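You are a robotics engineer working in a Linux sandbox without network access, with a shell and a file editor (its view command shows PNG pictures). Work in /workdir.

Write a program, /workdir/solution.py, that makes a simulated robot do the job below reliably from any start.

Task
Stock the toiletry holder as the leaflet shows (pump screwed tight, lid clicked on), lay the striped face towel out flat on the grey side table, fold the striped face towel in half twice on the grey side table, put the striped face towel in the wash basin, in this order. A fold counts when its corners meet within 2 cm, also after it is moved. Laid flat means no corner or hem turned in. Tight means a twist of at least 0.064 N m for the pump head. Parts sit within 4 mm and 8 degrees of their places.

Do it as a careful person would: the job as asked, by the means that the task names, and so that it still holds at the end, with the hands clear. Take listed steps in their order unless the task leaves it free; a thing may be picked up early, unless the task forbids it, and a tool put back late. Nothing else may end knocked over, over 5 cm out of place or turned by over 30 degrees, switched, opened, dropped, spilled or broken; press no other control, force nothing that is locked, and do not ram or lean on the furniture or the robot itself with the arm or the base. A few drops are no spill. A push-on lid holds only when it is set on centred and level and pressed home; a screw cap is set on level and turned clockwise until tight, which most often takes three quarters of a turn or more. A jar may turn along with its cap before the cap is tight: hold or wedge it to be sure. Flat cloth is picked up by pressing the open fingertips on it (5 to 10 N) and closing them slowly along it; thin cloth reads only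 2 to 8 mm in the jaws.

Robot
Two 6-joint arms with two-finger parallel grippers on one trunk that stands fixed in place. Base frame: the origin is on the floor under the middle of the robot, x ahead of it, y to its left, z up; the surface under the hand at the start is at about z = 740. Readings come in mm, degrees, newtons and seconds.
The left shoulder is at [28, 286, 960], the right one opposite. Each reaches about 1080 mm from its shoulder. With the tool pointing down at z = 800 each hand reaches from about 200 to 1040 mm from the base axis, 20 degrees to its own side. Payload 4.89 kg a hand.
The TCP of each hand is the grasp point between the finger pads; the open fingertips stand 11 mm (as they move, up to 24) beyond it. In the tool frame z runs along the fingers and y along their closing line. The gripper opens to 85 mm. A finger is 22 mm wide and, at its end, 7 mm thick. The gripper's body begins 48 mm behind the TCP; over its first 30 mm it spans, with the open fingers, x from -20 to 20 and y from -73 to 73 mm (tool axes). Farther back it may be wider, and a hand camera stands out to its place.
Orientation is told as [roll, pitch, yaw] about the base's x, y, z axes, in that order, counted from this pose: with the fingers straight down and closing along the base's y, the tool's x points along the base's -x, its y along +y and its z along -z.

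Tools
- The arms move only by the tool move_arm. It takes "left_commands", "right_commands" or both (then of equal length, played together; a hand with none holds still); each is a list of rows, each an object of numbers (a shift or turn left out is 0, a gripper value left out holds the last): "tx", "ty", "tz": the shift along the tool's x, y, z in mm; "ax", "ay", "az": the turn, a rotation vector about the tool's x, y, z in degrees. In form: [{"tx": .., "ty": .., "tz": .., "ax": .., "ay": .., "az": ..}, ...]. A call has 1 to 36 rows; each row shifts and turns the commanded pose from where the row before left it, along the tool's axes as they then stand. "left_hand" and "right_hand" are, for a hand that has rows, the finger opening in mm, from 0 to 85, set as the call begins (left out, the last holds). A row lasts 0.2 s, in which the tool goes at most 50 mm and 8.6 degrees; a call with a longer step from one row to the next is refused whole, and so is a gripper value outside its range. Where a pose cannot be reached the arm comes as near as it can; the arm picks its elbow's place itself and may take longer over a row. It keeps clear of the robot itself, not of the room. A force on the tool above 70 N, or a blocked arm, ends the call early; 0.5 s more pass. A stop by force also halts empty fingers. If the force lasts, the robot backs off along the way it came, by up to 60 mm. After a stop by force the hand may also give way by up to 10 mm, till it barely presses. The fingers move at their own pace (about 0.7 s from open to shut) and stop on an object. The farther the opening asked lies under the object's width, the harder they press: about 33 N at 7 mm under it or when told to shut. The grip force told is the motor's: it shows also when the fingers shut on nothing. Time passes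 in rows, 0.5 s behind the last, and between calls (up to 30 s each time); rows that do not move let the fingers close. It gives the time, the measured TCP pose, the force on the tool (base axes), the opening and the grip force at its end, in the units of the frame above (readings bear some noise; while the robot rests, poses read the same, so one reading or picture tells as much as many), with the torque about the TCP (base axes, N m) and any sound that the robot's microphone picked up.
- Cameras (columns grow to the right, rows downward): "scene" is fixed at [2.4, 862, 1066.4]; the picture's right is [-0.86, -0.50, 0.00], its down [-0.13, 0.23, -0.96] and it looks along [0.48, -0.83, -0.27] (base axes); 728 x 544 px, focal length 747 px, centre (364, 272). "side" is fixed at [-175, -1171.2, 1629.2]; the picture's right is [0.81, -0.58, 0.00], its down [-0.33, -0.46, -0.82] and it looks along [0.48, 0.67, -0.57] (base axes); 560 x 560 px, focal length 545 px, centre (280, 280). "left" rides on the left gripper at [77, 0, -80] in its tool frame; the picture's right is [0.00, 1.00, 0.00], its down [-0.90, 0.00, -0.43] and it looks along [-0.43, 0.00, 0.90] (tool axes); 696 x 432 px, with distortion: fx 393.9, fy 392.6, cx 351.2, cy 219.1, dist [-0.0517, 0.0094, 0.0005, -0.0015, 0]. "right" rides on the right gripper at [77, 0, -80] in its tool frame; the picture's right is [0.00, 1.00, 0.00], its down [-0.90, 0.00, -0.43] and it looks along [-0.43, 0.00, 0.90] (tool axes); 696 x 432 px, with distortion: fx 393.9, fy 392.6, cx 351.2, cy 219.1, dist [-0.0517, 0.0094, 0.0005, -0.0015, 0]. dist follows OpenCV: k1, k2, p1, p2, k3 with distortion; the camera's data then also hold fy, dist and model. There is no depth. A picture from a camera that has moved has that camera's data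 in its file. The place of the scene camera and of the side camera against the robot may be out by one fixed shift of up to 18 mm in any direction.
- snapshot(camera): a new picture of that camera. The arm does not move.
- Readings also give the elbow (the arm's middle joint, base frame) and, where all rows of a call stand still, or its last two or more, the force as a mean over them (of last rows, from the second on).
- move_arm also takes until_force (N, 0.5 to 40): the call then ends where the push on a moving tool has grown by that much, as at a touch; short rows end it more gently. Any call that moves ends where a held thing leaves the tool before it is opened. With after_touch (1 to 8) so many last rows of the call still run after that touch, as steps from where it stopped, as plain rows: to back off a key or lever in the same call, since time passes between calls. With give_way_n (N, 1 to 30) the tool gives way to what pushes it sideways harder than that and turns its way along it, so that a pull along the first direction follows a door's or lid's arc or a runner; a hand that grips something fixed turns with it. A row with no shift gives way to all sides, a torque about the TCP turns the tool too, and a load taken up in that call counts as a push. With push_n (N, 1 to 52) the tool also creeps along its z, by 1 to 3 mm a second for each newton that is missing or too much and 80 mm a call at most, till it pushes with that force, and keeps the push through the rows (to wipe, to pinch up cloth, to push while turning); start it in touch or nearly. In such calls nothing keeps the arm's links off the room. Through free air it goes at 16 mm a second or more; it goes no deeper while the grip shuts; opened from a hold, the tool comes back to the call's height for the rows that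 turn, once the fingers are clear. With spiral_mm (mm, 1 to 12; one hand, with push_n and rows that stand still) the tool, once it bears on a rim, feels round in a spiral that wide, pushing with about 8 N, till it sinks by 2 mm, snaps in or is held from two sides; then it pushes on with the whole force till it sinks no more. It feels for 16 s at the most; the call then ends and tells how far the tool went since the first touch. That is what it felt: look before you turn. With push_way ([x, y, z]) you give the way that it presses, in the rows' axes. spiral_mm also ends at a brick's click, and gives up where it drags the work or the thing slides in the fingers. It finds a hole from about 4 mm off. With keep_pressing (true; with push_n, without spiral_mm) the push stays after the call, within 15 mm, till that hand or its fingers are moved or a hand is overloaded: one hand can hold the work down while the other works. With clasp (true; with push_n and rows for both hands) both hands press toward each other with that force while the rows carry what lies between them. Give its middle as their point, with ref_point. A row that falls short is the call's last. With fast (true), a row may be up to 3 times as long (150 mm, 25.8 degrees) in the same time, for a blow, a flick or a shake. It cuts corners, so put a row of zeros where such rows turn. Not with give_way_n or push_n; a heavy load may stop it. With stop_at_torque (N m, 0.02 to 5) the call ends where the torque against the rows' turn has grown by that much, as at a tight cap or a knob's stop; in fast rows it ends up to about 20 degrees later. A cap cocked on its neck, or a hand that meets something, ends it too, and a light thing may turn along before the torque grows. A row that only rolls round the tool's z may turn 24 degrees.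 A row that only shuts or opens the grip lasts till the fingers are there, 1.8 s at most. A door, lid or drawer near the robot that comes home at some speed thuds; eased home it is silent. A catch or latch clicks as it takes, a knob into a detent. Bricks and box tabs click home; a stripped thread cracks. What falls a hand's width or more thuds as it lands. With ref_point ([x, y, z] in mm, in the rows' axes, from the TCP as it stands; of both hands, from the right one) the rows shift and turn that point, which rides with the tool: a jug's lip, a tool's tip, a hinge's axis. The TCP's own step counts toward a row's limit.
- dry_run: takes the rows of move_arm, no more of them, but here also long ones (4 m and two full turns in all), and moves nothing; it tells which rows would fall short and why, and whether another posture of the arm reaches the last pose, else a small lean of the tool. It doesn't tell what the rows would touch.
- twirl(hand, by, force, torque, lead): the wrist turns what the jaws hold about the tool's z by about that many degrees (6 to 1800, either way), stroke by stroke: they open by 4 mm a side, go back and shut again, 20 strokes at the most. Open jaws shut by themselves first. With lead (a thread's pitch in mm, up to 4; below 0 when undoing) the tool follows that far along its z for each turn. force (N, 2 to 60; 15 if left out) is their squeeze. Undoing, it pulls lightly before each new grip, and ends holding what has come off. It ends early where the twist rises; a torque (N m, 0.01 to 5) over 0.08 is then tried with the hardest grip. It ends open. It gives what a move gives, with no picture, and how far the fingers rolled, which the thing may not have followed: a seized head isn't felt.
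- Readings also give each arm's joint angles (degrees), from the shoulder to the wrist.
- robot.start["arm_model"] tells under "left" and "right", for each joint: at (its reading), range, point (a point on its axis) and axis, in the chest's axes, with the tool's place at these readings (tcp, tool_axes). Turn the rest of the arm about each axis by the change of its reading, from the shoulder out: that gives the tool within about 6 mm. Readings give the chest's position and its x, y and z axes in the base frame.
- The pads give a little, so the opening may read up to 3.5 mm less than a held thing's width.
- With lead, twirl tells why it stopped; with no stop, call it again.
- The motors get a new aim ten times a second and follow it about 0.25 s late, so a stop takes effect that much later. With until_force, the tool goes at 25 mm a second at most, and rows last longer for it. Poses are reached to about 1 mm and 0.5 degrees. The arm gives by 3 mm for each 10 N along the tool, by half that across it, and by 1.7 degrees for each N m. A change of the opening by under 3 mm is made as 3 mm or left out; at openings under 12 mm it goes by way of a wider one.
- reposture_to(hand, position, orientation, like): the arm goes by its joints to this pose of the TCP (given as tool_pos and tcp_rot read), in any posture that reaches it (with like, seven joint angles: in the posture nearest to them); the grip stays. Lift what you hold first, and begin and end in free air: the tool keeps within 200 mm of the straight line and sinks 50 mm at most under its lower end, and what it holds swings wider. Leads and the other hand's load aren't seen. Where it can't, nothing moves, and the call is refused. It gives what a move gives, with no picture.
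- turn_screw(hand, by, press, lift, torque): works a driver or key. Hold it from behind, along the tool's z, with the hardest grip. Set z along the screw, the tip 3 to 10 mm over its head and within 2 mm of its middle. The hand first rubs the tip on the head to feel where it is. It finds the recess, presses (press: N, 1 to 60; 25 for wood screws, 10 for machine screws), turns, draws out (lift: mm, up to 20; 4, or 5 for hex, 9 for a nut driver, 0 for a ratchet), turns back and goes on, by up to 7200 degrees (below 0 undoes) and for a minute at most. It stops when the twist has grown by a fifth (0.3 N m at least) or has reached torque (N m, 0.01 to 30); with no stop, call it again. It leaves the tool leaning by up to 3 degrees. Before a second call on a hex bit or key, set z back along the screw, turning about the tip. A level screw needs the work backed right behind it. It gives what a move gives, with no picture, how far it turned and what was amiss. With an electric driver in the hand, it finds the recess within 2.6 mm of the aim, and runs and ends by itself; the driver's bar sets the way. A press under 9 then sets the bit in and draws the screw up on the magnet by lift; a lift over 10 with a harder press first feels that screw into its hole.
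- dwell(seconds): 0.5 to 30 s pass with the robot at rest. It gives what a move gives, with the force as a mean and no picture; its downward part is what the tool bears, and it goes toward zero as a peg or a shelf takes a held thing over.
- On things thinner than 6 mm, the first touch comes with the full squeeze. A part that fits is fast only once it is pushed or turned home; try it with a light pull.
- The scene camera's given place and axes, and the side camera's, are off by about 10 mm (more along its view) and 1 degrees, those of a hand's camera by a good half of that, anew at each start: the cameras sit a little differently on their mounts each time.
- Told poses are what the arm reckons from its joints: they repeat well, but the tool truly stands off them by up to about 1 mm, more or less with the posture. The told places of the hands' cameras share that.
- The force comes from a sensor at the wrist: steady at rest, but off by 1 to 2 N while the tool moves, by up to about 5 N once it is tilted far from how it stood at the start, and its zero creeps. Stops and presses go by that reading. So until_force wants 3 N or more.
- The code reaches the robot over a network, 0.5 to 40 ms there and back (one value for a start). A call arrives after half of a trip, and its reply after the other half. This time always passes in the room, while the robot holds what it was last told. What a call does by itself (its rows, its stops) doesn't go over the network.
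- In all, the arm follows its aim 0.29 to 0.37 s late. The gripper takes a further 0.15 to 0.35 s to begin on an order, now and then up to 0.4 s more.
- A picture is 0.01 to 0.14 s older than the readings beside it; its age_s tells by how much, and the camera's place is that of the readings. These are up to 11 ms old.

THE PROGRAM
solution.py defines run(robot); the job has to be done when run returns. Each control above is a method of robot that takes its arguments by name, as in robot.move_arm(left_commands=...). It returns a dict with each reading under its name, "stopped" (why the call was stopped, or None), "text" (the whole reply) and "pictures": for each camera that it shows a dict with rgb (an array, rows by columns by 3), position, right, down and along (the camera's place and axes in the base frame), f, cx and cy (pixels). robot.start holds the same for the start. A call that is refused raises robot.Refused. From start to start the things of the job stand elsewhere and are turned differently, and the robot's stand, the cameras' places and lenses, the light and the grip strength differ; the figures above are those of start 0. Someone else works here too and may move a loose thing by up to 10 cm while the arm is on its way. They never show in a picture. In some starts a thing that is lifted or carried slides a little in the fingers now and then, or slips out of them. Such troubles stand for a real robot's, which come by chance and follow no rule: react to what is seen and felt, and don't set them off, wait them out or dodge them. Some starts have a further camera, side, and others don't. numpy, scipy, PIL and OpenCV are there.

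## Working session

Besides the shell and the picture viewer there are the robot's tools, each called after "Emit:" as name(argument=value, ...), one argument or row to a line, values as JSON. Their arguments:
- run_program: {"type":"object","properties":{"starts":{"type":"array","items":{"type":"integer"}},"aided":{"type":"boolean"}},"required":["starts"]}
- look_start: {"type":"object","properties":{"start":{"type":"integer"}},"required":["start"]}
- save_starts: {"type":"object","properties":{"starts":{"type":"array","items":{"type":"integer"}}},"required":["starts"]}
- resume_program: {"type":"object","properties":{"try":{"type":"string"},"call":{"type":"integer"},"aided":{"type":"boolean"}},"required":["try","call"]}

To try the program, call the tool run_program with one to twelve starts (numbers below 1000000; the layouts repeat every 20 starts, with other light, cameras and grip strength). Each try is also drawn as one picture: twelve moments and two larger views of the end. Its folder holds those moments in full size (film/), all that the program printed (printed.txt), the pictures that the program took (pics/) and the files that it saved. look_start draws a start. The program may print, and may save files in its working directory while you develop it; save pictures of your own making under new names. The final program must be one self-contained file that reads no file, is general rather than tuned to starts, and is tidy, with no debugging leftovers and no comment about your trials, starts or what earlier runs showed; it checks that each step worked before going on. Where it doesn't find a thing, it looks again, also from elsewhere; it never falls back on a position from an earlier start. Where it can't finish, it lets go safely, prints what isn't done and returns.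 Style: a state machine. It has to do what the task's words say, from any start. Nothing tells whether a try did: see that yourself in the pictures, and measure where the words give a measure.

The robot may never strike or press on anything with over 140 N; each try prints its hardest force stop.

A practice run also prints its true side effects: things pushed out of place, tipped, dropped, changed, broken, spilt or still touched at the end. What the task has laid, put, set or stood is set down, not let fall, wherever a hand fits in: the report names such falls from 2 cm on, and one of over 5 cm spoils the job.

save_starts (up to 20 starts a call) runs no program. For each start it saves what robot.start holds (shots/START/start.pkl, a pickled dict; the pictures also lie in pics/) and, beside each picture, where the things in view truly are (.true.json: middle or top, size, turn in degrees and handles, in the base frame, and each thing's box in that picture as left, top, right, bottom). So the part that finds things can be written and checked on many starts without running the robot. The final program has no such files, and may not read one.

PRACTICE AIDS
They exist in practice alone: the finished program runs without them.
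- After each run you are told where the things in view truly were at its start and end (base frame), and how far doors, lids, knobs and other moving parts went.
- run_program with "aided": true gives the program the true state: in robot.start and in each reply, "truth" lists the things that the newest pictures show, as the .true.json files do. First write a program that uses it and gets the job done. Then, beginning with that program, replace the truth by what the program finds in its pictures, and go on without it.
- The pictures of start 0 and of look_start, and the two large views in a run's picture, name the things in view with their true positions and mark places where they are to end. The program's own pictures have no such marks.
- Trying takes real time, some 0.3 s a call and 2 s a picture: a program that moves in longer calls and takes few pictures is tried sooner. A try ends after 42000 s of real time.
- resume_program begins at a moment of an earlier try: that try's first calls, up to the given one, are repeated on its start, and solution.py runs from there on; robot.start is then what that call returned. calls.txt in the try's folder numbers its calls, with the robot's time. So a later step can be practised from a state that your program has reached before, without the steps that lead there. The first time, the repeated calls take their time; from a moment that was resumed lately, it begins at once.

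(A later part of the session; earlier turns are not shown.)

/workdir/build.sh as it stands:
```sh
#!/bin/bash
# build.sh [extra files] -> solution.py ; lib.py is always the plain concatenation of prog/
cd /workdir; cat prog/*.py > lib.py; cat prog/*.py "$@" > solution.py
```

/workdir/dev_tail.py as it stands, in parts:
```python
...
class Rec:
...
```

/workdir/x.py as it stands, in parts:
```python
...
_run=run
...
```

Emit:
run_program(
  starts=[122,123,124,125,126,127,129,130],
  aided=true,
)

```text
start 122: the program ran to its end; ended at 2 s after 1 calls; force stops 0; side effects: none; picture: runs/038_start122/film.png
truly, at the start (base frame, mm): toiletry holder middle [570.0, 323.0, 763.0], turned -95.0 degrees; body wash bottle middle [471.0, 436.0, 787.0], turned -109.0 degrees; soap dish middle [444.0, 253.0, 755.0], turned -95.0 degrees; guest soap middle [299.0, 435.0, 755.0], turned -22.0 degrees; sipping beaker middle [320.0, 240.0, 781.0], turned -166.0 degrees; pump head middle [437.0, 318.0, 765.0], turned -29.0 degrees; spout lid middle [316.0, 326.0, 761.0], turned -112.0 degrees; striped face towel middle [499.0, -30.0, 765.0], its own corners [[581.0, 46.0, 743.0], [495.0, -81.0, 742.0], [531.0, -145.0, 743.0], [419.0, 98.0, 746.0]], 28% lying open; grey side table top [610.0, -20.0, 740.0], turned -90.0 degrees; basin top [490.0, -395.0, 744.0], turned -90.0 degrees; bed bath leaflet middle [775.0, -18.0, 873.0], turned -85.0 degrees; green school t-shirt middle [778.0, 344.0, 772.0], its own corners (two of the hem, then the upper outer ends) [[699.0, 340.0, 741.0], [771.0, 348.0, 741.0], [827.0, 246.0, 741.0], [723.0, 421.0, 741.0]], the middle of its top edge [862.0, 321.0, 745.0], 20% lying open; pump stand middle [451.0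, 339.0, 771.0], turned -95.0 degrees; toiletry board middle [470.0, 331.0, 743.0], turned -95.0 degrees; wash basin middle [490.0, -395.0, 765.0], turned -90.0 degrees; spiral notebook middle [795.0, 650.0, 783.0], turned -180.0 degrees
truly, at the end (base frame, mm): toiletry holder middle [570.0, 323.0, 763.0], turned -95.0 degrees; body wash bottle middle [471.0, 436.0, 787.0], turned -109.0 degrees; soap dish middle [444.0, 253.0, 755.0], turned -95.0 degrees; guest soap middle [299.0, 435.0, 755.0], turned -22.0 degrees; sipping beaker middle [320.0, 240.0, 781.0], turned -166.0 degrees; pump head middle [437.0, 318.0, 765.0], turned -29.0 degrees; spout lid middle [316.0, 326.0, 761.0], turned -112.0 degrees; striped face towel middle [499.0, -30.0, 765.0], its own corners [[581.0, 46.0, 743.0], [495.0, -81.0, 742.0], [531.0, -145.0, 743.0], [419.0, 98.0, 746.0]], 28% lying open; grey side table top [610.0, -20.0, 740.0], turned -90.0 degrees; basin top [490.0, -395.0, 744.0], turned -90.0 degrees; wash basin middle [490.0, -395.0, 765.0], turned -90.0 degrees; pump stand middle [451.0, 339.0, 771.0], turned -95.0 degrees; toiletry board middle [470.0, 331.0, 743.0], turned -95.0 degrees
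map_table: unsupported format string passed to function.__format__
recover: unsupported format string passed to function.__format__
recover: unsupported format string passed to function.__format__
recover: unsupported format string passed to function.__format__
recover: unsupported format string passed to function.__format__
recover: unsupported format string passed to function.__format__
recover: unsupported format string passed to function.__format__
recover: unsupported format string passed to function.__format__
recover: unsupported format string passed to function.__format__
recover: unsupported format string passed to function.__format__
recover: unsupported format string passed to function.__format__
recover: unsupported format string passed to function.__format__
recover: unsupported format string passed to function.__format__
Not done: the bottle is not in its place; the pump is not in its place; the dish is not in its place; the soap is not in its place; the beaker is not in its place; the lid is not in its place; the pump is not fastened; the lid is not fastened; the towel is not laid out flat; the towel is not folded once; the towel is not folded twice; the towel is not put in the basin.

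start 123: the program ran to its end; ended at 2 s after 1 calls; force stops 0; side effects: none; picture: runs/038_start123/film.png
truly, at the start (base frame, mm): toiletry holder middle [656.0, 205.0, 761.0], turned -93.0 degrees; body wash bottle middle [496.0, 388.0, 787.0], turned -75.0 degrees; soap dish middle [512.0, 211.0, 755.0], turned 76.0 degrees; guest soap middle [357.0, 162.0, 757.0], turned -19.0 degrees; sipping beaker middle [623.0, 374.0, 781.0], turned -122.0 degrees; pump head middle [520.0, 305.0, 758.0], turned -162.0 degrees; spout lid middle [354.0, 286.0, 761.0], turned 141.0 degrees; striped face towel middle [568.0, -63.0, 765.0], its own corners [[642.0, 39.0, 743.0], [569.0, -107.0, 742.0], [618.0, -165.0, 746.0], [507.0, 82.0, 746.0]], 28% lying open; grey side table top [660.0, -70.0, 740.0], turned -90.0 degrees; basin top [511.0, -422.0, 744.0], turned -89.0 degrees; green school t-shirt middle [828.0, 294.0, 772.0], its own corners (two of the hem, then the upper outer ends) [[749.0, 290.0, 741.0], [821.0, 298.0, 741.0], [877.0, 196.0, 741.0], [773.0, 371.0, 741.0]], the middle of its top edge [912.0, 271.0, 745.0], 20% lying open; wash basin middle [511.0, -422.0, 765.0], turned -89.0 degrees; bed bath leaflet middle [861.0, -43.0, 873.0], turned -93.0 degrees; pump stand middle [488.0, 289.0, 771.0], turned -91.0 degrees; toiletry board middle [508.0, 282.0, 743.0], turned -91.0 degrees; spiral notebook middle [845.0, 600.0, 783.0], turned -180.0 degrees
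truly, at the end (base frame, mm): toiletry holder middle [656.0, 205.0, 761.0], turned -93.0 degrees; body wash bottle middle [496.0, 388.0, 787.0], turned -75.0 degrees; soap dish middle [512.0, 211.0, 755.0], turned 76.0 degrees; guest soap middle [357.0, 162.0, 757.0], turned -19.0 degrees; sipping beaker middle [623.0, 374.0, 781.0], turned -122.0 degrees; pump head middle [520.0, 305.0, 758.0], turned -162.0 degrees; spout lid middle [354.0, 286.0, 761.0], turned 141.0 degrees; striped face towel middle [568.0, -63.0, 765.0], its own corners [[642.0, 39.0, 743.0], [569.0, -107.0, 742.0], [618.0, -165.0, 746.0], [507.0, 82.0, 746.0]], 28% lying open; grey side table top [660.0, -70.0, 740.0], turned -90.0 degrees; basin top [511.0, -422.0, 744.0], turned -89.0 degrees; wash basin middle [511.0, -422.0, 765.0], turned -89.0 degrees; pump stand middle [488.0, 289.0, 771.0], turned -91.0 degrees; toiletry board middle [508.0, 282.0, 743.0], turned -91.0 degrees
map_table: unsupported format string passed to function.__format__
recover: unsupported format string passed to function.__format__
recover: unsupported format string passed to function.__format__
recover: unsupported format string passed to function.__format__
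recover: unsupported format string passed to function.__format__
recover: unsupported format string passed to function.__format__
recover: unsupported format string passed to function.__format__
recover: unsupported format string passed to function.__format__
recover: unsupported format string passed to function.__format__
recover: unsupported format string passed to function.__format__
recover: unsupported format string passed to function.__format__
recover: unsupported format string passed to function.__format__
recover: unsupported format string passed to function.__format__
Not done: the bottle is not in its place; the pump is not in its place; the dish is not in its place; the soap is not in its place; the beaker is not in its place; the lid is not in its place; the pump is not fastened; the lid is not fastened; the towel is not laid out flat; the towel is not folded once; the towel is not folded twice; the towel is not put in the basin.

start 124: the program ran to its end; ended at 2 s after 1 calls; force stops 0; side effects: none; picture: runs/038_start124/film.png
truly, at the start (base frame, mm): toiletry holder middle [652.0, 243.0, 763.0], turned 85.0 degrees; body wash bottle middle [565.0, 426.0, 783.0], turned 87.0 degrees; soap dish middle [540.0, 195.0, 755.0], turned -90.0 degrees; guest soap middle [461.0, 386.0, 757.0], turned 13.0 degrees; sipping beaker middle [438.0, 190.0, 781.0], turned -90.0 degrees; pump head middle [517.0, 295.0, 764.0], turned -123.0 degrees; spout lid middle [421.0, 293.0, 761.0], turned 155.0 degrees; striped face towel middle [600.0, -91.0, 764.0], its own corners [[670.0, 15.0, 743.0], [599.0, -142.0, 742.0], [642.0, -200.0, 743.0], [509.0, 37.0, 746.0]], 28% lying open; grey side table top [710.0, -70.0, 740.0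], turned -90.0 degrees; basin top [639.0, -430.0, 744.0], turned -85.0 degrees; wash basin middle [639.0, -430.0, 765.0], turned -85.0 degrees; pump stand middle [540.0, 281.0, 771.0], turned -90.0 degrees; toiletry board middle [560.0, 275.0, 743.0], turned -90.0 degrees; bed bath leaflet middle [909.0, -73.0, 873.0], turned -88.0 degrees; green school t-shirt middle [878.0, 295.0, 772.0], its own corners (two of the hem, then the upper outer ends) [[799.0, 290.0, 741.0], [871.0, 298.0, 741.0], [927.0, 196.0, 741.0], [823.0, 372.0, 741.0]], the middle of its top edge [962.0, 272.0, 745.0], 20% lying open; folded green t-shirt middle [710.0, -384.0, 562.0], turned -89.0 degrees
truly, at the end (base frame, mm): toiletry holder middle [652.0, 243.0, 763.0], turned 85.0 degrees; body wash bottle middle [565.0, 426.0, 783.0], turned 87.0 degrees; soap dish middle [540.0, 195.0, 755.0], turned -90.0 degrees; guest soap middle [461.0, 386.0, 757.0], turned 13.0 degrees; sipping beaker middle [438.0, 190.0, 781.0], turned -90.0 degrees; pump head middle [517.0, 295.0, 764.0], turned -123.0 degrees; spout lid middle [421.0, 293.0, 761.0], turned 155.0 degrees; striped face towel middle [600.0, -91.0, 764.0], its own corners [[670.0, 15.0, 743.0], [599.0, -142.0, 742.0], [642.0, -200.0, 743.0], [509.0, 37.0, 746.0]], 28% lying open; grey side table top [710.0, -70.0, 740.0], turned -90.0 degrees; basin top [639.0, -430.0, 744.0], turned -85.0 degrees; wash basin middle [639.0, -430.0, 765.0], turned -85.0 degrees; pump stand middle [540.0, 281.0, 771.0], turned -90.0 degrees
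map_table: unsupported format string passed to function.__format__
recover: unsupported format string passed to function.__format__
recover: unsupported format string passed to function.__format__
recover: unsupported format string passed to function.__format__
recover: unsupported format string passed to function.__format__
recover: unsupported format string passed to function.__format__
recover: unsupported format string passed to function.__format__
recover: unsupported format string passed to function.__format__
recover: unsupported format string passed to function.__format__
recover: unsupported format string passed to function.__format__
recover: unsupported format string passed to function.__format__
recover: unsupported format string passed to function.__format__
recover: unsupported format string passed to function.__format__
Not done: the bottle is not in its place; the pump is not in its place; the dish is not in its place; the soap is not in its place; the beaker is not in its place; the lid is not in its place; the pump is not fastened; the lid is not fastened; the towel is not laid out flat; the towel is not folded once; the towel is not folded twice; the towel is not put in the basin.

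start 125: the program ran to its end; ended at 2 s after 1 calls; force stops 0; side effects: none; picture: runs/038_start125/film.png
truly, at the start (base frame, mm): toiletry holder middle [614.0, 356.0, 763.0], turned 101.0 degrees; body wash bottle middle [505.0, 463.0, 787.0], turned -63.0 degrees; soap dish middle [490.0, 295.0, 755.0], turned -90.0 degrees; guest soap middle [426.0, 485.0, 757.0], turned 171.0 degrees; sipping beaker middle [388.0, 290.0, 781.0], turned -90.0 degrees; pump head middle [484.0, 381.0, 785.0], turned -90.0 degrees; spout lid middle [402.0, 372.0, 761.0], turned -90.0 degrees; striped face towel middle [544.0, 32.0, 765.0], its own corners [[618.0, 129.0, 743.0], [541.0, -15.0, 742.0], [577.0, -83.0, 743.0], [462.0, 169.0, 746.0]], 28% lying open; grey side table top [660.0, 30.0, 740.0], turned -90.0 degrees; basin top [512.0, -315.0, 744.0], turned -79.0 degrees; pump stand middle [490.0, 381.0, 771.0], turned -90.0 degrees; toiletry board middle [510.0, 375.0, 743.0], turned -90.0 degrees; green school t-shirt middle [828.0, 395.0, 772.0], its own corners (two of the hem, then the upper outer ends) [[749.0, 390.0, 741.0], [821.0, 398.0, 741.0], [877.0, 296.0, 741.0], [773.0, 472.0, 741.0]], the middle of its top edge [912.0, 372.0, 745.0], 20% lying open; wash basin middle [512.0, -315.0, 765.0], turned -79.0 degrees; spiral notebook middle [845.0, 700.0, 783.0], turned -180.0 degrees
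truly, at the end (base frame, mm): toiletry holder middle [614.0, 356.0, 763.0], turned 101.0 degrees; body wash bottle middle [505.0, 463.0, 787.0], turned -63.0 degrees; soap dish middle [490.0, 295.0, 755.0], turned -90.0 degrees; guest soap middle [426.0, 485.0, 757.0], turned 171.0 degrees; sipping beaker middle [388.0, 290.0, 781.0], turned -90.0 degrees; pump head middle [484.0, 381.0, 785.0], turned -90.0 degrees; spout lid middle [402.0, 372.0, 761.0], turned -90.0 degrees; striped face towel middle [544.0, 32.0, 765.0], its own corners [[618.0, 129.0, 743.0], [541.0, -15.0, 742.0], [577.0, -83.0, 743.0], [462.0, 169.0, 746.0]], 28% lying open; grey side table top [660.0, 30.0, 740.0], turned -90.0 degrees; basin top [512.0, -315.0, 744.0], turned -79.0 degrees; pump stand middle [490.0, 381.0, 771.0], turned -90.0 degrees; toiletry board middle [510.0, 375.0, 743.0], turned -90.0 degrees; wash basin middle [512.0, -315.0, 765.0], turned -79.0 degrees
map_table: unsupported format string passed to function.__format__
recover: unsupported format string passed to function.__format__
recover: unsupported format string passed to function.__format__
recover: unsupported format string passed to function.__format__
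recover: unsupported format string passed to function.__format__
recover: unsupported format string passed to function.__format__
recover: unsupported format string passed to function.__format__
recover: unsupported format string passed to function.__format__
recover: unsupported format string passed to function.__format__
recover: unsupported format string passed to function.__format__
recover: unsupported format string passed to function.__format__
recover: unsupported format string passed to function.__format__
recover: unsupported format string passed to function.__format__
Not done: the bottle is not in its place; the pump is not in its place; the dish is not in its place; the soap is not in its place; the beaker is not in its place; the lid is not in its place; the pump is not fastened; the lid is not fastened; the towel is not laid out flat; the towel is not folded once; the towel is not folded twice; the towel is not put in the basin.

start 126: the program ran to its end; ended at 2 s after 1 calls; force stops 0; side effects: none; picture: runs/038_start126/film.png
truly, at the start (base frame, mm): toiletry holder middle [610.0, 375.0, 763.0], turned -90.0 degrees; body wash bottle middle [490.0, 455.0, 787.0], turned -90.0 degrees; soap dish middle [490.0, 295.0, 755.0], turned -90.0 degrees; guest soap middle [395.0, 455.0, 757.0], turned -90.0 degrees; sipping beaker middle [388.0, 290.0, 781.0], turned -90.0 degrees; pump head middle [438.0, 391.0, 758.0], turned -67.0 degrees; spout lid middle [347.0, 369.0, 761.0], turned -123.0 degrees; striped face towel middle [536.0, 31.0, 765.0], its own corners [[600.0, 140.0, 743.0], [533.0, -19.0, 742.0], [579.0, -79.0, 743.0], [452.0, 164.0, 746.0]], 28% lying open; grey side table top [660.0, 30.0, 740.0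], turned -90.0 degrees; basin top [508.0, -313.0, 744.0], turned -90.0 degrees; pump stand middle [490.0, 381.0, 771.0], turned -90.0 degrees; toiletry board middle [510.0, 375.0, 743.0], turned -90.0 degrees; wash basin middle [508.0, -313.0, 765.0], turned -90.0 degrees; bed bath leaflet middle [862.0, 46.0, 873.0], turned -82.0 degrees; green school t-shirt middle [828.0, 394.0, 772.0], its own corners (two of the hem, then the upper outer ends) [[749.0, 390.0, 741.0], [821.0, 398.0, 741.0], [877.0, 296.0, 741.0], [773.0, 471.0, 741.0]], the middle of its top edge [912.0, 371.0, 745.0], 20% lying open
truly, at the end (base frame, mm): toiletry holder middle [610.0, 375.0, 763.0], turned -90.0 degrees; body wash bottle middle [490.0, 455.0, 787.0], turned -90.0 degrees; soap dish middle [490.0, 295.0, 755.0], turned -90.0 degrees; guest soap middle [395.0, 455.0, 757.0], turned -90.0 degrees; sipping beaker middle [388.0, 290.0, 781.0], turned -90.0 degrees; pump head middle [438.0, 391.0, 758.0], turned -67.0 degrees; spout lid middle [347.0, 369.0, 761.0], turned -123.0 degrees; striped face towel middle [536.0, 31.0, 765.0], its own corners [[600.0, 140.0, 743.0], [533.0, -19.0, 742.0], [579.0, -79.0, 743.0], [452.0, 164.0, 746.0]], 28% lying open; grey side table top [660.0, 30.0, 740.0], turned -90.0 degrees; basin top [508.0, -313.0, 744.0], turned -90.0 degrees; pump stand middle [490.0, 381.0, 771.0], turned -90.0 degrees; toiletry board middle [510.0, 375.0, 743.0], turned -90.0 degrees; wash basin middle [508.0, -313.0, 765.0], turned -90.0 degrees
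map_table: unsupported format string passed to function.__format__
recover: unsupported format string passed to function.__format__
recover: unsupported format string passed to function.__format__
recover: unsupported format string passed to function.__format__
recover: unsupported format string passed to function.__format__
recover: unsupported format string passed to function.__format__
recover: unsupported format string passed to function.__format__
recover: unsupported format string passed to function.__format__
recover: unsupported format string passed to function.__format__
recover: unsupported format string passed to function.__format__
recover: unsupported format string passed to function.__format__
recover: unsupported format string passed to function.__format__
recover: unsupported format string passed to function.__format__
Not done: the bottle is not in its place; the pump is not in its place; the dish is not in its place; the soap is not in its place; the beaker is not in its place; the lid is not in its place; the pump is not fastened; the lid is not fastened; the towel is not laid out flat; the towel is not folded once; the towel is not folded twice; the towel is not put in the basin.

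start 127: the program ran to its end; ended at 2 s after 1 calls; force stops 0; side effects: none; picture: runs/038_start127/film.png
truly, at the start (base frame, mm): toiletry holder middle [603.0, 314.0, 762.0], turned 83.0 degrees; body wash bottle middle [478.0, 372.0, 787.0], turned -170.0 degrees; soap dish middle [490.0, 195.0, 755.0], turned -90.0 degrees; guest soap middle [378.0, 392.0, 757.0], turned -84.0 degrees; sipping beaker middle [337.0, 178.0, 779.0], turned 29.0 degrees; pump head middle [464.0, 285.0, 765.0], turned 145.0 degrees; spout lid middle [402.0, 275.0, 761.0], turned -176.0 degrees; striped face towel middle [532.0, -88.0, 765.0], its own corners [[589.0, 22.0, 743.0], [528.0, -136.0, 742.0], [576.0, -199.0, 743.0], [443.0, 38.0, 746.0]], 28% lying open; grey side table top [660.0, -70.0, 740.0], turned -90.0 degrees; basin top [563.0, -417.0, 744.0], turned -95.0 degrees; green school t-shirt middle [828.0, 294.0, 772.0], its own corners (two of the hem, then the upper outer ends) [[749.0, 290.0, 741.0], [821.0, 298.0, 741.0], [877.0, 196.0, 741.0], [773.0, 371.0, 741.0]], the middle of its top edge [912.0, 271.0, 745.0], 20% lying open; pump stand middle [490.0, 281.0, 771.0], turned -90.0 degrees; toiletry board middle [510.0, 275.0, 743.0], turned -90.0 degrees; wash basin middle [563.0, -417.0, 765.0], turned -95.0 degrees; spiral notebook middle [845.0, 600.0, 783.0], turned -180.0 degrees; bed bath leaflet middle [879.0, -57.0, 873.0], turned -89.0 degrees
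truly, at the end (base frame, mm): toiletry holder middle [603.0, 314.0, 762.0], turned 83.0 degrees; body wash bottle middle [478.0, 372.0, 787.0], turned -170.0 degrees; soap dish middle [490.0, 195.0, 755.0], turned -90.0 degrees; guest soap middle [378.0, 392.0, 757.0], turned -84.0 degrees; sipping beaker middle [337.0, 178.0, 779.0], turned 29.0 degrees; pump head middle [464.0, 285.0, 765.0], turned 145.0 degrees; spout lid middle [402.0, 275.0, 761.0], turned -176.0 degrees; striped face towel middle [532.0, -88.0, 765.0], its own corners [[589.0, 22.0, 743.0], [528.0, -136.0, 742.0], [576.0, -199.0, 743.0], [443.0, 38.0, 746.0]], 28% lying open; grey side table top [660.0, -70.0, 740.0], turned -90.0 degrees; basin top [563.0, -417.0, 744.0], turned -95.0 degrees; wash basin middle [563.0, -417.0, 765.0], turned -95.0 degrees; pump stand middle [490.0, 281.0, 771.0], turned -90.0 degrees; toiletry board middle [510.0, 275.0, 743.0], turned -90.0 degrees
map_table: unsupported format string passed to function.__format__
recover: unsupported format string passed to function.__format__
recover: unsupported format string passed to function.__format__
recover: unsupported format string passed to function.__format__
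recover: unsupported format string passed to function.__format__
recover: unsupported format string passed to function.__format__
recover: unsupported format string passed to function.__format__
recover: unsupported format string passed to function.__format__
recover: unsupported format string passed to function.__format__
recover: unsupported format string passed to function.__format__
recover: unsupported format string passed to function.__format__
recover: unsupported format string passed to function.__format__
recover: unsupported format string passed to function.__format__
Not done: the bottle is not in its place; the pump is not in its place; the dish is not in its place; the soap is not in its place; the beaker is not in its place; the lid is not in its place; the pump is not fastened; the lid is not fastened; the towel is not laid out flat; the towel is not folded once; the towel is not folded twice; the towel is not put in the basin.

start 129: the program ran to its end; ended at 2 s after 1 calls; force stops 0; side effects: none; picture: runs/038_start129/film.png
truly, at the start (base frame, mm): toiletry holder middle [639.0, 381.0, 763.0], turned -88.0 degrees; body wash bottle middle [468.0, 482.0, 787.0], turned -178.0 degrees; soap dish middle [522.0, 296.0, 755.0], turned -88.0 degrees; guest soap middle [379.0, 463.0, 757.0], turned 21.0 degrees; sipping beaker middle [383.0, 289.0, 781.0], turned 29.0 degrees; pump head middle [552.0, 361.0, 760.0], turned -22.0 degrees; spout lid middle [419.0, 370.0, 761.0], turned -88.0 degrees; striped face towel middle [563.0, -5.0, 765.0], its own corners [[621.0, 105.0, 743.0], [559.0, -53.0, 742.0], [606.0, -117.0, 743.0], [475.0, 127.0, 746.0]], 28% lying open; grey side table top [660.0, 30.0, 740.0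], turned -90.0 degrees; basin top [565.0, -317.0, 744.0], turned -85.0 degrees; pump stand middle [519.0, 381.0, 771.0], turned -88.0 degrees; toiletry board middle [539.0, 376.0, 743.0], turned -88.0 degrees; bed bath leaflet middle [845.0, 36.0, 873.0], turned -85.0 degrees; wash basin middle [565.0, -317.0, 765.0], turned -85.0 degrees; green school t-shirt middle [828.0, 395.0, 772.0], its own corners (two of the hem, then the upper outer ends) [[749.0, 390.0, 741.0], [821.0, 398.0, 741.0], [877.0, 296.0, 741.0], [773.0, 472.0, 741.0]], the middle of its top edge [912.0, 372.0, 745.0], 20% lying open
truly, at the end (base frame, mm): toiletry holder middle [639.0, 381.0, 763.0], turned -88.0 degrees; body wash bottle middle [468.0, 482.0, 787.0], turned -178.0 degrees; soap dish middle [522.0, 296.0, 755.0], turned -88.0 degrees; guest soap middle [379.0, 463.0, 757.0], turned 21.0 degrees; sipping beaker middle [383.0, 289.0, 781.0], turned 29.0 degrees; pump head middle [552.0, 361.0, 760.0], turned -22.0 degrees; spout lid middle [419.0, 370.0, 761.0], turned -88.0 degrees; striped face towel middle [563.0, -5.0, 765.0], its own corners [[621.0, 105.0, 743.0], [559.0, -53.0, 742.0], [606.0, -117.0, 743.0], [475.0, 127.0, 746.0]], 28% lying open; grey side table top [660.0, 30.0, 740.0], turned -90.0 degrees; basin top [565.0, -317.0, 744.0], turned -85.0 degrees; pump stand middle [519.0, 381.0, 771.0], turned -88.0 degrees; toiletry board middle [539.0, 376.0, 743.0], turned -88.0 degrees; wash basin middle [565.0, -317.0, 765.0], turned -85.0 degrees
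map_table: unsupported format string passed to function.__format__
recover: unsupported format string passed to function.__format__
recover: unsupported format string passed to function.__format__
recover: unsupported format string passed to function.__format__
recover: unsupported format string passed to function.__format__
recover: unsupported format string passed to function.__format__
recover: unsupported format string passed to function.__format__
recover: unsupported format string passed to function.__format__
recover: unsupported format string passed to function.__format__
recover: unsupported format string passed to function.__format__
recover: unsupported format string passed to function.__format__
recover: unsupported format string passed to function.__format__
recover: unsupported format string passed to function.__format__
Not done: the bottle is not in its place; the pump is not in its place; the dish is not in its place; the soap is not in its place; the beaker is not in its place; the lid is not in its place; the pump is not fastened; the lid is not fastened; the towel is not laid out flat; the towel is not folded once; the towel is not folded twice; the towel is not put in the basin.

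start 130: the program ran to its end; ended at 2 s after 1 calls; force stops 0; side effects: none; picture: runs/038_start130/film.png
truly, at the start (base frame, mm): toiletry holder middle [621.0, 374.0, 763.0], turned -91.0 degrees; body wash bottle middle [503.0, 456.0, 787.0], turned -91.0 degrees; soap dish middle [500.0, 296.0, 755.0], turned -91.0 degrees; guest soap middle [379.0, 482.0, 757.0], turned -31.0 degrees; sipping beaker middle [398.0, 293.0, 781.0], turned -91.0 degrees; pump head middle [496.0, 382.0, 785.0], turned -91.0 degrees; spout lid middle [401.0, 377.0, 761.0], turned -91.0 degrees; striped face towel middle [572.0, 49.0, 765.0], its own corners [[649.0, 150.0, 743.0], [577.0, 1.0, 742.0], [601.0, -61.0, 743.0], [505.0, 197.0, 746.0]], 28% lying open; grey side table top [660.0, 30.0, 740.0], turned -90.0 degrees; basin top [553.0, -306.0, 744.0], turned -95.0 degrees; pump stand middle [501.0, 382.0, 771.0], turned -91.0 degrees; toiletry board middle [521.0, 376.0, 743.0], turned -91.0 degrees; green school t-shirt middle [828.0, 394.0, 772.0], its own corners (two of the hem, then the upper outer ends) [[749.0, 390.0, 741.0], [821.0, 398.0, 741.0], [877.0, 296.0, 741.0], [773.0, 471.0, 741.0]], the middle of its top edge [912.0, 371.0, 745.0], 20% lying open; wash basin middle [553.0, -306.0, 765.0], turned -95.0 degrees; spiral notebook middle [845.0, 700.0, 783.0], turned -180.0 degrees; bed bath leaflet middle [855.0, 39.0, 873.0], turned -96.0 degrees
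truly, at the end (base frame, mm): toiletry holder middle [621.0, 374.0, 763.0], turned -91.0 degrees; body wash bottle middle [503.0, 456.0, 787.0], turned -91.0 degrees; soap dish middle [500.0, 296.0, 755.0], turned -91.0 degrees; guest soap middle [379.0, 482.0, 757.0], turned -31.0 degrees; sipping beaker middle [398.0, 293.0, 781.0], turned -91.0 degrees; pump head middle [496.0, 382.0, 785.0], turned -91.0 degrees; spout lid middle [401.0, 377.0, 761.0], turned -91.0 degrees; striped face towel middle [572.0, 49.0, 765.0], its own corners [[649.0, 150.0, 743.0], [577.0, 1.0, 742.0], [601.0, -61.0, 743.0], [505.0, 197.0, 746.0]], 28% lying open; grey side table top [660.0, 30.0, 740.0], turned -90.0 degrees; basin top [553.0, -306.0, 744.0], turned -95.0 degrees; pump stand middle [501.0, 382.0, 771.0], turned -91.0 degrees; toiletry board middle [521.0, 376.0, 743.0], turned -91.0 degrees; wash basin middle [553.0, -306.0, 765.0], turned -95.0 degrees
map_table: unsupported format string passed to function.__format__
recover: unsupported format string passed to function.__format__
recover: unsupported format string passed to function.__format__
recover: unsupported format string passed to function.__format__
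recover: unsupported format string passed to function.__format__
recover: unsupported format string passed to function.__format__
recover: unsupported format string passed to function.__format__
recover: unsupported format string passed to function.__format__
recover: unsupported format string passed to function.__format__
recover: unsupported format string passed to function.__format__
recover: unsupported format string passed to function.__format__
recover: unsupported format string passed to function.__format__
recover: unsupported format string passed to function.__format__
Not done: the bottle is not in its place; the pump is not in its place; the dish is not in its place; the soap is not in its place; the beaker is not in its place; the lid is not in its place; the pump is not fastened; the lid is not fastened; the towel is not laid out flat; the towel is not folded once; the towel is not folded twice; the towel is not put in the basin.
```

```bash
cd /workdir && tail -3 x.py; cat > xv.py <<'E'
SKIP=True
def run(robot):
    _run(Rec(robot))
E
grep -q '^_run=run' x.py || echo '_run=run' >> x.py; ./build.sh dev_tail.py x.py xv.py; tail -6 solution.py
```

```text
for _n in STATES: _wrap(_n)
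_run=run
SKIP=False
for _n in STATES: _wrap(_n)
_run=run
SKIP=False
SKIP=True
def run(robot):
    _run(Rec(robot))
```

Emit:
run_program(
  starts=[122,123,124,125,126,127,129,130],
  aided=true,
)

```text
start 122: the program ran to its end; ended at 212 s after 139 calls; force stops 0; side effects: none; picture: runs/039_start122/film.png
truly, at the start (base frame, mm): toiletry holder middle [570.0, 323.0, 763.0], turned -95.0 degrees; body wash bottle middle [471.0, 436.0, 787.0], turned -109.0 degrees; soap dish middle [444.0, 253.0, 755.0], turned -95.0 degrees; guest soap middle [299.0, 435.0, 755.0], turned -22.0 degrees; sipping beaker middle [320.0, 240.0, 781.0], turned -166.0 degrees; pump head middle [437.0, 318.0, 765.0], turned -29.0 degrees; spout lid middle [316.0, 326.0, 761.0], turned -112.0 degrees; striped face towel middle [499.0, -30.0, 765.0], its own corners [[581.0, 46.0, 743.0], [495.0, -81.0, 742.0], [531.0, -145.0, 743.0], [419.0, 98.0, 746.0]], 28% lying open; grey side table top [610.0, -20.0, 740.0], turned -90.0 degrees; basin top [490.0, -395.0, 744.0], turned -90.0 degrees; bed bath leaflet middle [775.0, -18.0, 873.0], turned -85.0 degrees; green school t-shirt middle [778.0, 344.0, 772.0], its own corners (two of the hem, then the upper outer ends) [[699.0, 340.0, 741.0], [771.0, 348.0, 741.0], [827.0, 246.0, 741.0], [723.0, 421.0, 741.0]], the middle of its top edge [862.0, 321.0, 745.0], 20% lying open; pump stand middle [451.0, 339.0, 771.0], turned -95.0 degrees; toiletry board middle [470.0, 331.0, 743.0], turned -95.0 degrees; wash basin middle [490.0, -395.0, 765.0], turned -90.0 degrees; spiral notebook middle [795.0, 650.0, 783.0], turned -180.0 degrees
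truly, at the end (base frame, mm): toiletry holder middle [570.0, 323.0, 763.0], turned -95.0 degrees; body wash bottle middle [471.0, 436.0, 787.0], turned -109.0 degrees; soap dish middle [444.0, 253.0, 755.0], turned -95.0 degrees; guest soap middle [299.0, 435.0, 755.0], turned -22.0 degrees; sipping beaker middle [320.0, 240.0, 781.0], turned -166.0 degrees; pump head middle [437.0, 318.0, 765.0], turned -29.0 degrees; spout lid middle [316.0, 326.0, 761.0], turned -112.0 degrees; striped face towel middle [468.0, -399.0, 757.0], its own corners [[383.0, -467.0, 752.0], [377.0, -464.0, 756.0], [381.0, -466.0, 763.0], [386.0, -469.0, 747.0]], 26% lying open; grey side table top [610.0, -20.0, 740.0], turned -90.0 degrees; basin top [490.0, -395.0, 744.0], turned -90.0 degrees; wash basin middle [490.0, -395.0, 765.0], turned -90.0 degrees; pump stand middle [451.0, 339.0, 771.0], turned -95.0 degrees; toiletry board middle [470.0, 331.0, 743.0], turned -95.0 degrees
The job is done.

start 123: the program ran to its end; ended at 253 s after 169 calls; force stops 0; side effects: none; picture: runs/039_start123/film.png
truly, at the start (base frame, mm): toiletry holder middle [656.0, 205.0, 761.0], turned -93.0 degrees; body wash bottle middle [496.0, 388.0, 787.0], turned -75.0 degrees; soap dish middle [512.0, 211.0, 755.0], turned 76.0 degrees; guest soap middle [357.0, 162.0, 757.0], turned -19.0 degrees; sipping beaker middle [623.0, 374.0, 781.0], turned -122.0 degrees; pump head middle [520.0, 305.0, 758.0], turned -162.0 degrees; spout lid middle [354.0, 286.0, 761.0], turned 141.0 degrees; striped face towel middle [568.0, -63.0, 765.0], its own corners [[642.0, 39.0, 743.0], [569.0, -107.0, 742.0], [618.0, -165.0, 746.0], [507.0, 82.0, 746.0]], 28%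 lying open; grey side table top [660.0, -70.0, 740.0], turned -90.0 degrees; basin top [511.0, -422.0, 744.0], turned -89.0 degrees; green school t-shirt middle [828.0, 294.0, 772.0], its own corners (two of the hem, then the upper outer ends) [[749.0, 290.0, 741.0], [821.0, 298.0, 741.0], [877.0, 196.0, 741.0], [773.0, 371.0, 741.0]], the middle of its top edge [912.0, 271.0, 745.0], 20% lying open; wash basin middle [511.0, -422.0, 765.0], turned -89.0 degrees; bed bath leaflet middle [861.0, -43.0, 873.0], turned -93.0 degrees; pump stand middle [488.0, 289.0, 771.0], turned -91.0 degrees; toiletry board middle [508.0, 282.0, 743.0], turned -91.0 degrees; spiral notebook middle [845.0, 600.0, 783.0], turned -180.0 degrees
truly, at the end (base frame, mm): toiletry holder middle [656.0, 205.0, 761.0], turned -93.0 degrees; body wash bottle middle [496.0, 388.0, 787.0], turned -75.0 degrees; soap dish middle [512.0, 211.0, 755.0], turned 76.0 degrees; guest soap middle [357.0, 162.0, 757.0], turned -19.0 degrees; sipping beaker middle [623.0, 374.0, 781.0], turned -122.0 degrees; pump head middle [520.0, 305.0, 758.0], turned -162.0 degrees; spout lid middle [354.0, 286.0, 761.0], turned 141.0 degrees; striped face towel middle [503.0, -424.0, 756.0], its own corners [[409.0, -488.0, 755.0], [408.0, -490.0, 761.0], [411.0, -495.0, 766.0], [415.0, -492.0, 751.0]], 26% lying open; grey side table top [660.0, -70.0, 740.0], turned -90.0 degrees; basin top [512.0, -422.0, 744.0], turned -90.0 degrees; wash basin middle [512.0, -422.0, 765.0], turned -90.0 degrees; pump stand middle [488.0, 289.0, 771.0], turned -91.0 degrees; toiletry board middle [508.0, 282.0, 743.0], turned -91.0 degrees
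spread: the fingers did not catch the cloth
The job is done.

start 124: the program ran to its end; ended at 235 s after 155 calls; force stops 0; side effects: none; picture: runs/039_start124/film.png
truly, at the start (base frame, mm): toiletry holder middle [652.0, 243.0, 763.0], turned 85.0 degrees; body wash bottle middle [565.0, 426.0, 783.0], turned 87.0 degrees; soap dish middle [540.0, 195.0, 755.0], turned -90.0 degrees; guest soap middle [461.0, 386.0, 757.0], turned 13.0 degrees; sipping beaker middle [438.0, 190.0, 781.0], turned -90.0 degrees; pump head middle [517.0, 295.0, 764.0], turned -123.0 degrees; spout lid middle [421.0, 293.0, 761.0], turned 155.0 degrees; striped face towel middle [600.0, -91.0, 764.0], its own corners [[670.0, 15.0, 743.0], [599.0, -142.0, 742.0], [642.0, -200.0, 743.0], [509.0, 37.0, 746.0]], 28% lying open; grey side table top [710.0, -70.0, 740.0], turned -90.0 degrees; basin top [639.0, -430.0, 744.0], turned -85.0 degrees; wash basin middle [639.0, -430.0, 765.0], turned -85.0 degrees; pump stand middle [540.0, 281.0, 771.0], turned -90.0 degrees; toiletry board middle [560.0, 275.0, 743.0], turned -90.0 degrees; bed bath leaflet middle [909.0, -73.0, 873.0], turned -88.0 degrees; green school t-shirt middle [878.0, 295.0, 772.0], its own corners (two of the hem, then the upper outer ends) [[799.0, 290.0, 741.0], [871.0, 298.0, 741.0], [927.0, 196.0, 741.0], [823.0, 372.0, 741.0]], the middle of its top edge [962.0, 272.0, 745.0], 20% lying open; folded green t-shirt middle [710.0, -384.0, 562.0], turned -89.0 degrees
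truly, at the end (base frame, mm): toiletry holder middle [652.0, 243.0, 763.0], turned 85.0 degrees; body wash bottle middle [565.0, 426.0, 783.0], turned 87.0 degrees; soap dish middle [540.0, 195.0, 755.0], turned -90.0 degrees; guest soap middle [461.0, 386.0, 757.0], turned 13.0 degrees; sipping beaker middle [438.0, 190.0, 781.0], turned -90.0 degrees; pump head middle [517.0, 295.0, 764.0], turned -123.0 degrees; spout lid middle [421.0, 293.0, 761.0], turned 155.0 degrees; striped face towel middle [630.0, -433.0, 756.0], its own corners [[534.0, -502.0, 752.0], [536.0, -505.0, 757.0], [540.0, -507.0, 763.0], [547.0, -501.0, 747.0]], 26% lying open; grey side table top [710.0, -70.0, 740.0], turned -90.0 degrees; basin top [644.0, -431.0, 744.0], turned -90.0 degrees; wash basin middle [644.0, -431.0, 765.0], turned -90.0 degrees; pump stand middle [540.0, 281.0, 771.0], turned -90.0 degrees
truly, parts that move: art kit box back wall turns from 90 (shut) to 0 (open) degrees: -0 at the start, -0 to -0 on the way, -0 at the end
The job is done.

start 125: the program ran to its end; ended at 204 s after 135 calls; force stops 0; side effects: none; picture: runs/039_start125/film.png
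truly, at the start (base frame, mm): toiletry holder middle [614.0, 356.0, 763.0], turned 101.0 degrees; body wash bottle middle [505.0, 463.0, 787.0], turned -63.0 degrees; soap dish middle [490.0, 295.0, 755.0], turned -90.0 degrees; guest soap middle [426.0, 485.0, 757.0], turned 171.0 degrees; sipping beaker middle [388.0, 290.0, 781.0], turned -90.0 degrees; pump head middle [484.0, 381.0, 785.0], turned -90.0 degrees; spout lid middle [402.0, 372.0, 761.0], turned -90.0 degrees; striped face towel middle [544.0, 32.0, 765.0], its own corners [[618.0, 129.0, 743.0], [541.0, -15.0, 742.0], [577.0, -83.0, 743.0], [462.0, 169.0, 746.0]], 28% lying open; grey side table top [660.0, 30.0, 740.0], turned -90.0 degrees; basin top [512.0, -315.0, 744.0], turned -79.0 degrees; pump stand middle [490.0, 381.0, 771.0], turned -90.0 degrees; toiletry board middle [510.0, 375.0, 743.0], turned -90.0 degrees; green school t-shirt middle [828.0, 395.0, 772.0], its own corners (two of the hem, then the upper outer ends) [[749.0, 390.0, 741.0], [821.0, 398.0, 741.0], [877.0, 296.0, 741.0], [773.0, 472.0, 741.0]], the middle of its top edge [912.0, 372.0, 745.0], 20% lying open; wash basin middle [512.0, -315.0, 765.0], turned -79.0 degrees; spiral notebook middle [845.0, 700.0, 783.0], turned -180.0 degrees
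truly, at the end (base frame, mm): toiletry holder middle [614.0, 356.0, 763.0], turned 101.0 degrees; body wash bottle middle [505.0, 463.0, 787.0], turned -63.0 degrees; soap dish middle [490.0, 295.0, 755.0], turned -90.0 degrees; guest soap middle [426.0, 485.0, 757.0], turned 171.0 degrees; sipping beaker middle [388.0, 290.0, 781.0], turned -90.0 degrees; pump head middle [484.0, 381.0, 785.0], turned -90.0 degrees; spout lid middle [402.0, 372.0, 761.0], turned -90.0 degrees; striped face towel middle [507.0, -316.0, 757.0], its own corners [[417.0, -383.0, 754.0], [410.0, -380.0, 760.0], [417.0, -387.0, 766.0], [421.0, -384.0, 748.0]], 27% lying open; grey side table top [660.0, 30.0, 740.0], turned -90.0 degrees; basin top [520.0, -314.0, 744.0], turned -90.0 degrees; wash basin middle [520.0, -314.0, 765.0], turned -90.0 degrees; pump stand middle [490.0, 381.0, 771.0], turned -90.0 degrees; toiletry board middle [510.0, 375.0, 743.0], turned -90.0 degrees
The job is done.

start 126: the program ran to its end; ended at 209 s after 135 calls; force stops 0; side effects: none; picture: runs/039_start126/film.png
truly, at the start (base frame, mm): toiletry holder middle [610.0, 375.0, 763.0], turned -90.0 degrees; body wash bottle middle [490.0, 455.0, 787.0], turned -90.0 degrees; soap dish middle [490.0, 295.0, 755.0], turned -90.0 degrees; guest soap middle [395.0, 455.0, 757.0], turned -90.0 degrees; sipping beaker middle [388.0, 290.0, 781.0], turned -90.0 degrees; pump head middle [438.0, 391.0, 758.0], turned -67.0 degrees; spout lid middle [347.0, 369.0, 761.0], turned -123.0 degrees; striped face towel middle [536.0, 31.0, 765.0], its own corners [[600.0, 140.0, 743.0], [533.0, -19.0, 742.0], [579.0, -79.0, 743.0], [452.0, 164.0, 746.0]], 28% lying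 open; grey side table top [660.0, 30.0, 740.0], turned -90.0 degrees; basin top [508.0, -313.0, 744.0], turned -90.0 degrees; pump stand middle [490.0, 381.0, 771.0], turned -90.0 degrees; toiletry board middle [510.0, 375.0, 743.0], turned -90.0 degrees; wash basin middle [508.0, -313.0, 765.0], turned -90.0 degrees; bed bath leaflet middle [862.0, 46.0, 873.0], turned -82.0 degrees; green school t-shirt middle [828.0, 394.0, 772.0], its own corners (two of the hem, then the upper outer ends) [[749.0, 390.0, 741.0], [821.0, 398.0, 741.0], [877.0, 296.0, 741.0], [773.0, 471.0, 741.0]], the middle of its top edge [912.0, 371.0, 745.0], 20% lying open
truly, at the end (base frame, mm): toiletry holder middle [610.0, 375.0, 763.0], turned -90.0 degrees; body wash bottle middle [490.0, 455.0, 787.0], turned -90.0 degrees; soap dish middle [490.0, 295.0, 755.0], turned -90.0 degrees; guest soap middle [395.0, 455.0, 757.0], turned -90.0 degrees; sipping beaker middle [388.0, 290.0, 781.0], turned -90.0 degrees; pump head middle [438.0, 391.0, 758.0], turned -67.0 degrees; spout lid middle [347.0, 369.0, 761.0], turned -123.0 degrees; striped face towel middle [489.0, -320.0, 756.0], its own corners [[399.0, -392.0, 755.0], [400.0, -390.0, 760.0], [406.0, -392.0, 766.0], [393.0, -391.0, 750.0]], 27% lying open; grey side table top [660.0, 30.0, 740.0], turned -90.0 degrees; basin top [508.0, -313.0, 744.0], turned -90.0 degrees; wash basin middle [508.0, -313.0, 765.0], turned -90.0 degrees; pump stand middle [490.0, 381.0, 771.0], turned -90.0 degrees; toiletry board middle [510.0, 375.0, 743.0], turned -90.0 degrees
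The job is done.

start 127: the program ran to its end; ended at 214 s after 135 calls; force stops 0; side effects: none; picture: runs/039_start127/film.png
truly, at the start (base frame, mm): toiletry holder middle [603.0, 314.0, 762.0], turned 83.0 degrees; body wash bottle middle [478.0, 372.0, 787.0], turned -170.0 degrees; soap dish middle [490.0, 195.0, 755.0], turned -90.0 degrees; guest soap middle [378.0, 392.0, 757.0], turned -84.0 degrees; sipping beaker middle [337.0, 178.0, 779.0], turned 29.0 degrees; pump head middle [464.0, 285.0, 765.0], turned 145.0 degrees; spout lid middle [402.0, 275.0, 761.0], turned -176.0 degrees; striped face towel middle [532.0, -88.0, 765.0], its own corners [[589.0, 22.0, 743.0], [528.0, -136.0, 742.0], [576.0, -199.0, 743.0], [443.0, 38.0, 746.0]], 28% lying open; grey side table top [660.0, -70.0, 740.0], turned -90.0 degrees; basin top [563.0, -417.0, 744.0], turned -95.0 degrees; green school t-shirt middle [828.0, 294.0, 772.0], its own corners (two of the hem, then the upper outer ends) [[749.0, 290.0, 741.0], [821.0, 298.0, 741.0], [877.0, 196.0, 741.0], [773.0, 371.0, 741.0]], the middle of its top edge [912.0, 271.0, 745.0], 20% lying open; pump stand middle [490.0, 281.0, 771.0], turned -90.0 degrees; toiletry board middle [510.0, 275.0, 743.0], turned -90.0 degrees; wash basin middle [563.0, -417.0, 765.0], turned -95.0 degrees; spiral notebook middle [845.0, 600.0, 783.0], turned -180.0 degrees; bed bath leaflet middle [879.0, -57.0, 873.0], turned -89.0 degrees
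truly, at the end (base frame, mm): toiletry holder middle [603.0, 314.0, 762.0], turned 83.0 degrees; body wash bottle middle [478.0, 372.0, 787.0], turned -170.0 degrees; soap dish middle [490.0, 195.0, 755.0], turned -90.0 degrees; guest soap middle [378.0, 392.0, 757.0], turned -84.0 degrees; sipping beaker middle [337.0, 178.0, 779.0], turned 29.0 degrees; pump head middle [464.0, 285.0, 765.0], turned 145.0 degrees; spout lid middle [402.0, 275.0, 761.0], turned -176.0 degrees; striped face towel middle [551.0, -424.0, 756.0], its own corners [[447.0, -484.0, 754.0], [448.0, -483.0, 760.0], [458.0, -489.0, 768.0], [459.0, -485.0, 747.0]], 27% lying open; grey side table top [660.0, -70.0, 740.0], turned -90.0 degrees; basin top [556.0, -416.0, 744.0], turned -90.0 degrees; wash basin middle [556.0, -416.0, 765.0], turned -90.0 degrees; pump stand middle [490.0, 281.0, 771.0], turned -90.0 degrees; toiletry board middle [510.0, 275.0, 743.0], turned -90.0 degrees
truly, parts that move: art kit box back wall turns from 90 (shut) to 0 (open) degrees: -0 at the start, -0 to -0 on the way, -0 at the end
The job is done.

start 129: the program ran to its end; ended at 207 s after 135 calls; force stops 0; side effects: none; picture: runs/039_start129/film.png
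truly, at the start (base frame, mm): toiletry holder middle [639.0, 381.0, 763.0], turned -88.0 degrees; body wash bottle middle [468.0, 482.0, 787.0], turned -178.0 degrees; soap dish middle [522.0, 296.0, 755.0], turned -88.0 degrees; guest soap middle [379.0, 463.0, 757.0], turned 21.0 degrees; sipping beaker middle [383.0, 289.0, 781.0], turned 29.0 degrees; pump head middle [552.0, 361.0, 760.0], turned -22.0 degrees; spout lid middle [419.0, 370.0, 761.0], turned -88.0 degrees; striped face towel middle [563.0, -5.0, 765.0], its own corners [[621.0, 105.0, 743.0], [559.0, -53.0, 742.0], [606.0, -117.0, 743.0], [475.0, 127.0, 746.0]], 28% lying open; grey side table top [660.0, 30.0, 740.0], turned -90.0 degrees; basin top [565.0, -317.0, 744.0], turned -85.0 degrees; pump stand middle [519.0, 381.0, 771.0], turned -88.0 degrees; toiletry board middle [539.0, 376.0, 743.0], turned -88.0 degrees; bed bath leaflet middle [845.0, 36.0, 873.0], turned -85.0 degrees; wash basin middle [565.0, -317.0, 765.0], turned -85.0 degrees; green school t-shirt middle [828.0, 395.0, 772.0], its own corners (two of the hem, then the upper outer ends) [[749.0, 390.0, 741.0], [821.0, 398.0, 741.0], [877.0, 296.0, 741.0], [773.0, 472.0, 741.0]], the middle of its top edge [912.0, 372.0, 745.0], 20% lying open
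truly, at the end (base frame, mm): toiletry holder middle [639.0, 381.0, 763.0], turned -88.0 degrees; body wash bottle middle [468.0, 482.0, 787.0], turned -178.0 degrees; soap dish middle [522.0, 296.0, 755.0], turned -88.0 degrees; guest soap middle [379.0, 463.0, 757.0], turned 21.0 degrees; sipping beaker middle [383.0, 289.0, 781.0], turned 29.0 degrees; pump head middle [552.0, 361.0, 760.0], turned -22.0 degrees; spout lid middle [419.0, 370.0, 761.0], turned -88.0 degrees; striped face towel middle [555.0, -324.0, 757.0], its own corners [[464.0, -394.0, 753.0], [462.0, -392.0, 758.0], [468.0, -396.0, 763.0], [464.0, -393.0, 747.0]], 26% lying open; grey side table top [660.0, 30.0, 740.0], turned -90.0 degrees; basin top [572.0, -318.0, 744.0], turned -90.0 degrees; wash basin middle [572.0, -318.0, 765.0], turned -90.0 degrees; pump stand middle [519.0, 381.0, 771.0], turned -88.0 degrees; toiletry board middle [539.0, 376.0, 743.0], turned -88.0 degrees
The job is done.

start 130: the program ran to its end; ended at 278 s after 175 calls; force stops 0; side effects: none; picture: runs/039_start130/film.png
truly, at the start (base frame, mm): toiletry holder middle [621.0, 374.0, 763.0], turned -91.0 degrees; body wash bottle middle [503.0, 456.0, 787.0], turned -91.0 degrees; soap dish middle [500.0, 296.0, 755.0], turned -91.0 degrees; guest soap middle [379.0, 482.0, 757.0], turned -31.0 degrees; sipping beaker middle [398.0, 293.0, 781.0], turned -91.0 degrees; pump head middle [496.0, 382.0, 785.0], turned -91.0 degrees; spout lid middle [401.0, 377.0, 761.0], turned -91.0 degrees; striped face towel middle [572.0, 49.0, 765.0], its own corners [[649.0, 150.0, 743.0], [577.0, 1.0, 742.0], [601.0, -61.0, 743.0], [505.0, 197.0, 746.0]], 28% lying open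; grey side table top [660.0, 30.0, 740.0], turned -90.0 degrees; basin top [553.0, -306.0, 744.0], turned -95.0 degrees; pump stand middle [501.0, 382.0, 771.0], turned -91.0 degrees; toiletry board middle [521.0, 376.0, 743.0], turned -91.0 degrees; green school t-shirt middle [828.0, 394.0, 772.0], its own corners (two of the hem, then the upper outer ends) [[749.0, 390.0, 741.0], [821.0, 398.0, 741.0], [877.0, 296.0, 741.0], [773.0, 471.0, 741.0]], the middle of its top edge [912.0, 371.0, 745.0], 20% lying open; wash basin middle [553.0, -306.0, 765.0], turned -95.0 degrees; spiral notebook middle [845.0, 700.0, 783.0], turned -180.0 degrees; bed bath leaflet middle [855.0, 39.0, 873.0], turned -96.0 degrees
truly, at the end (base frame, mm): toiletry holder middle [621.0, 374.0, 763.0], turned -91.0 degrees; body wash bottle middle [503.0, 456.0, 787.0], turned -91.0 degrees; soap dish middle [500.0, 296.0, 755.0], turned -91.0 degrees; guest soap middle [379.0, 482.0, 757.0], turned -31.0 degrees; sipping beaker middle [398.0, 293.0, 781.0], turned -91.0 degrees; pump head middle [496.0, 382.0, 785.0], turned -91.0 degrees; spout lid middle [401.0, 377.0, 761.0], turned -91.0 degrees; striped face towel middle [534.0, -310.0, 756.0], its own corners [[438.0, -377.0, 752.0], [436.0, -375.0, 758.0], [443.0, -379.0, 765.0], [447.0, -378.0, 747.0]], 26% lying open; grey side table top [660.0, 30.0, 740.0], turned -90.0 degrees; basin top [548.0, -305.0, 744.0], turned -90.0 degrees; wash basin middle [548.0, -305.0, 765.0], turned -90.0 degrees; pump stand middle [501.0, 382.0, 771.0], turned -91.0 degrees; toiletry board middle [521.0, 376.0, 743.0], turned -91.0 degrees
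map_table: the board was not found
The job is done.
```

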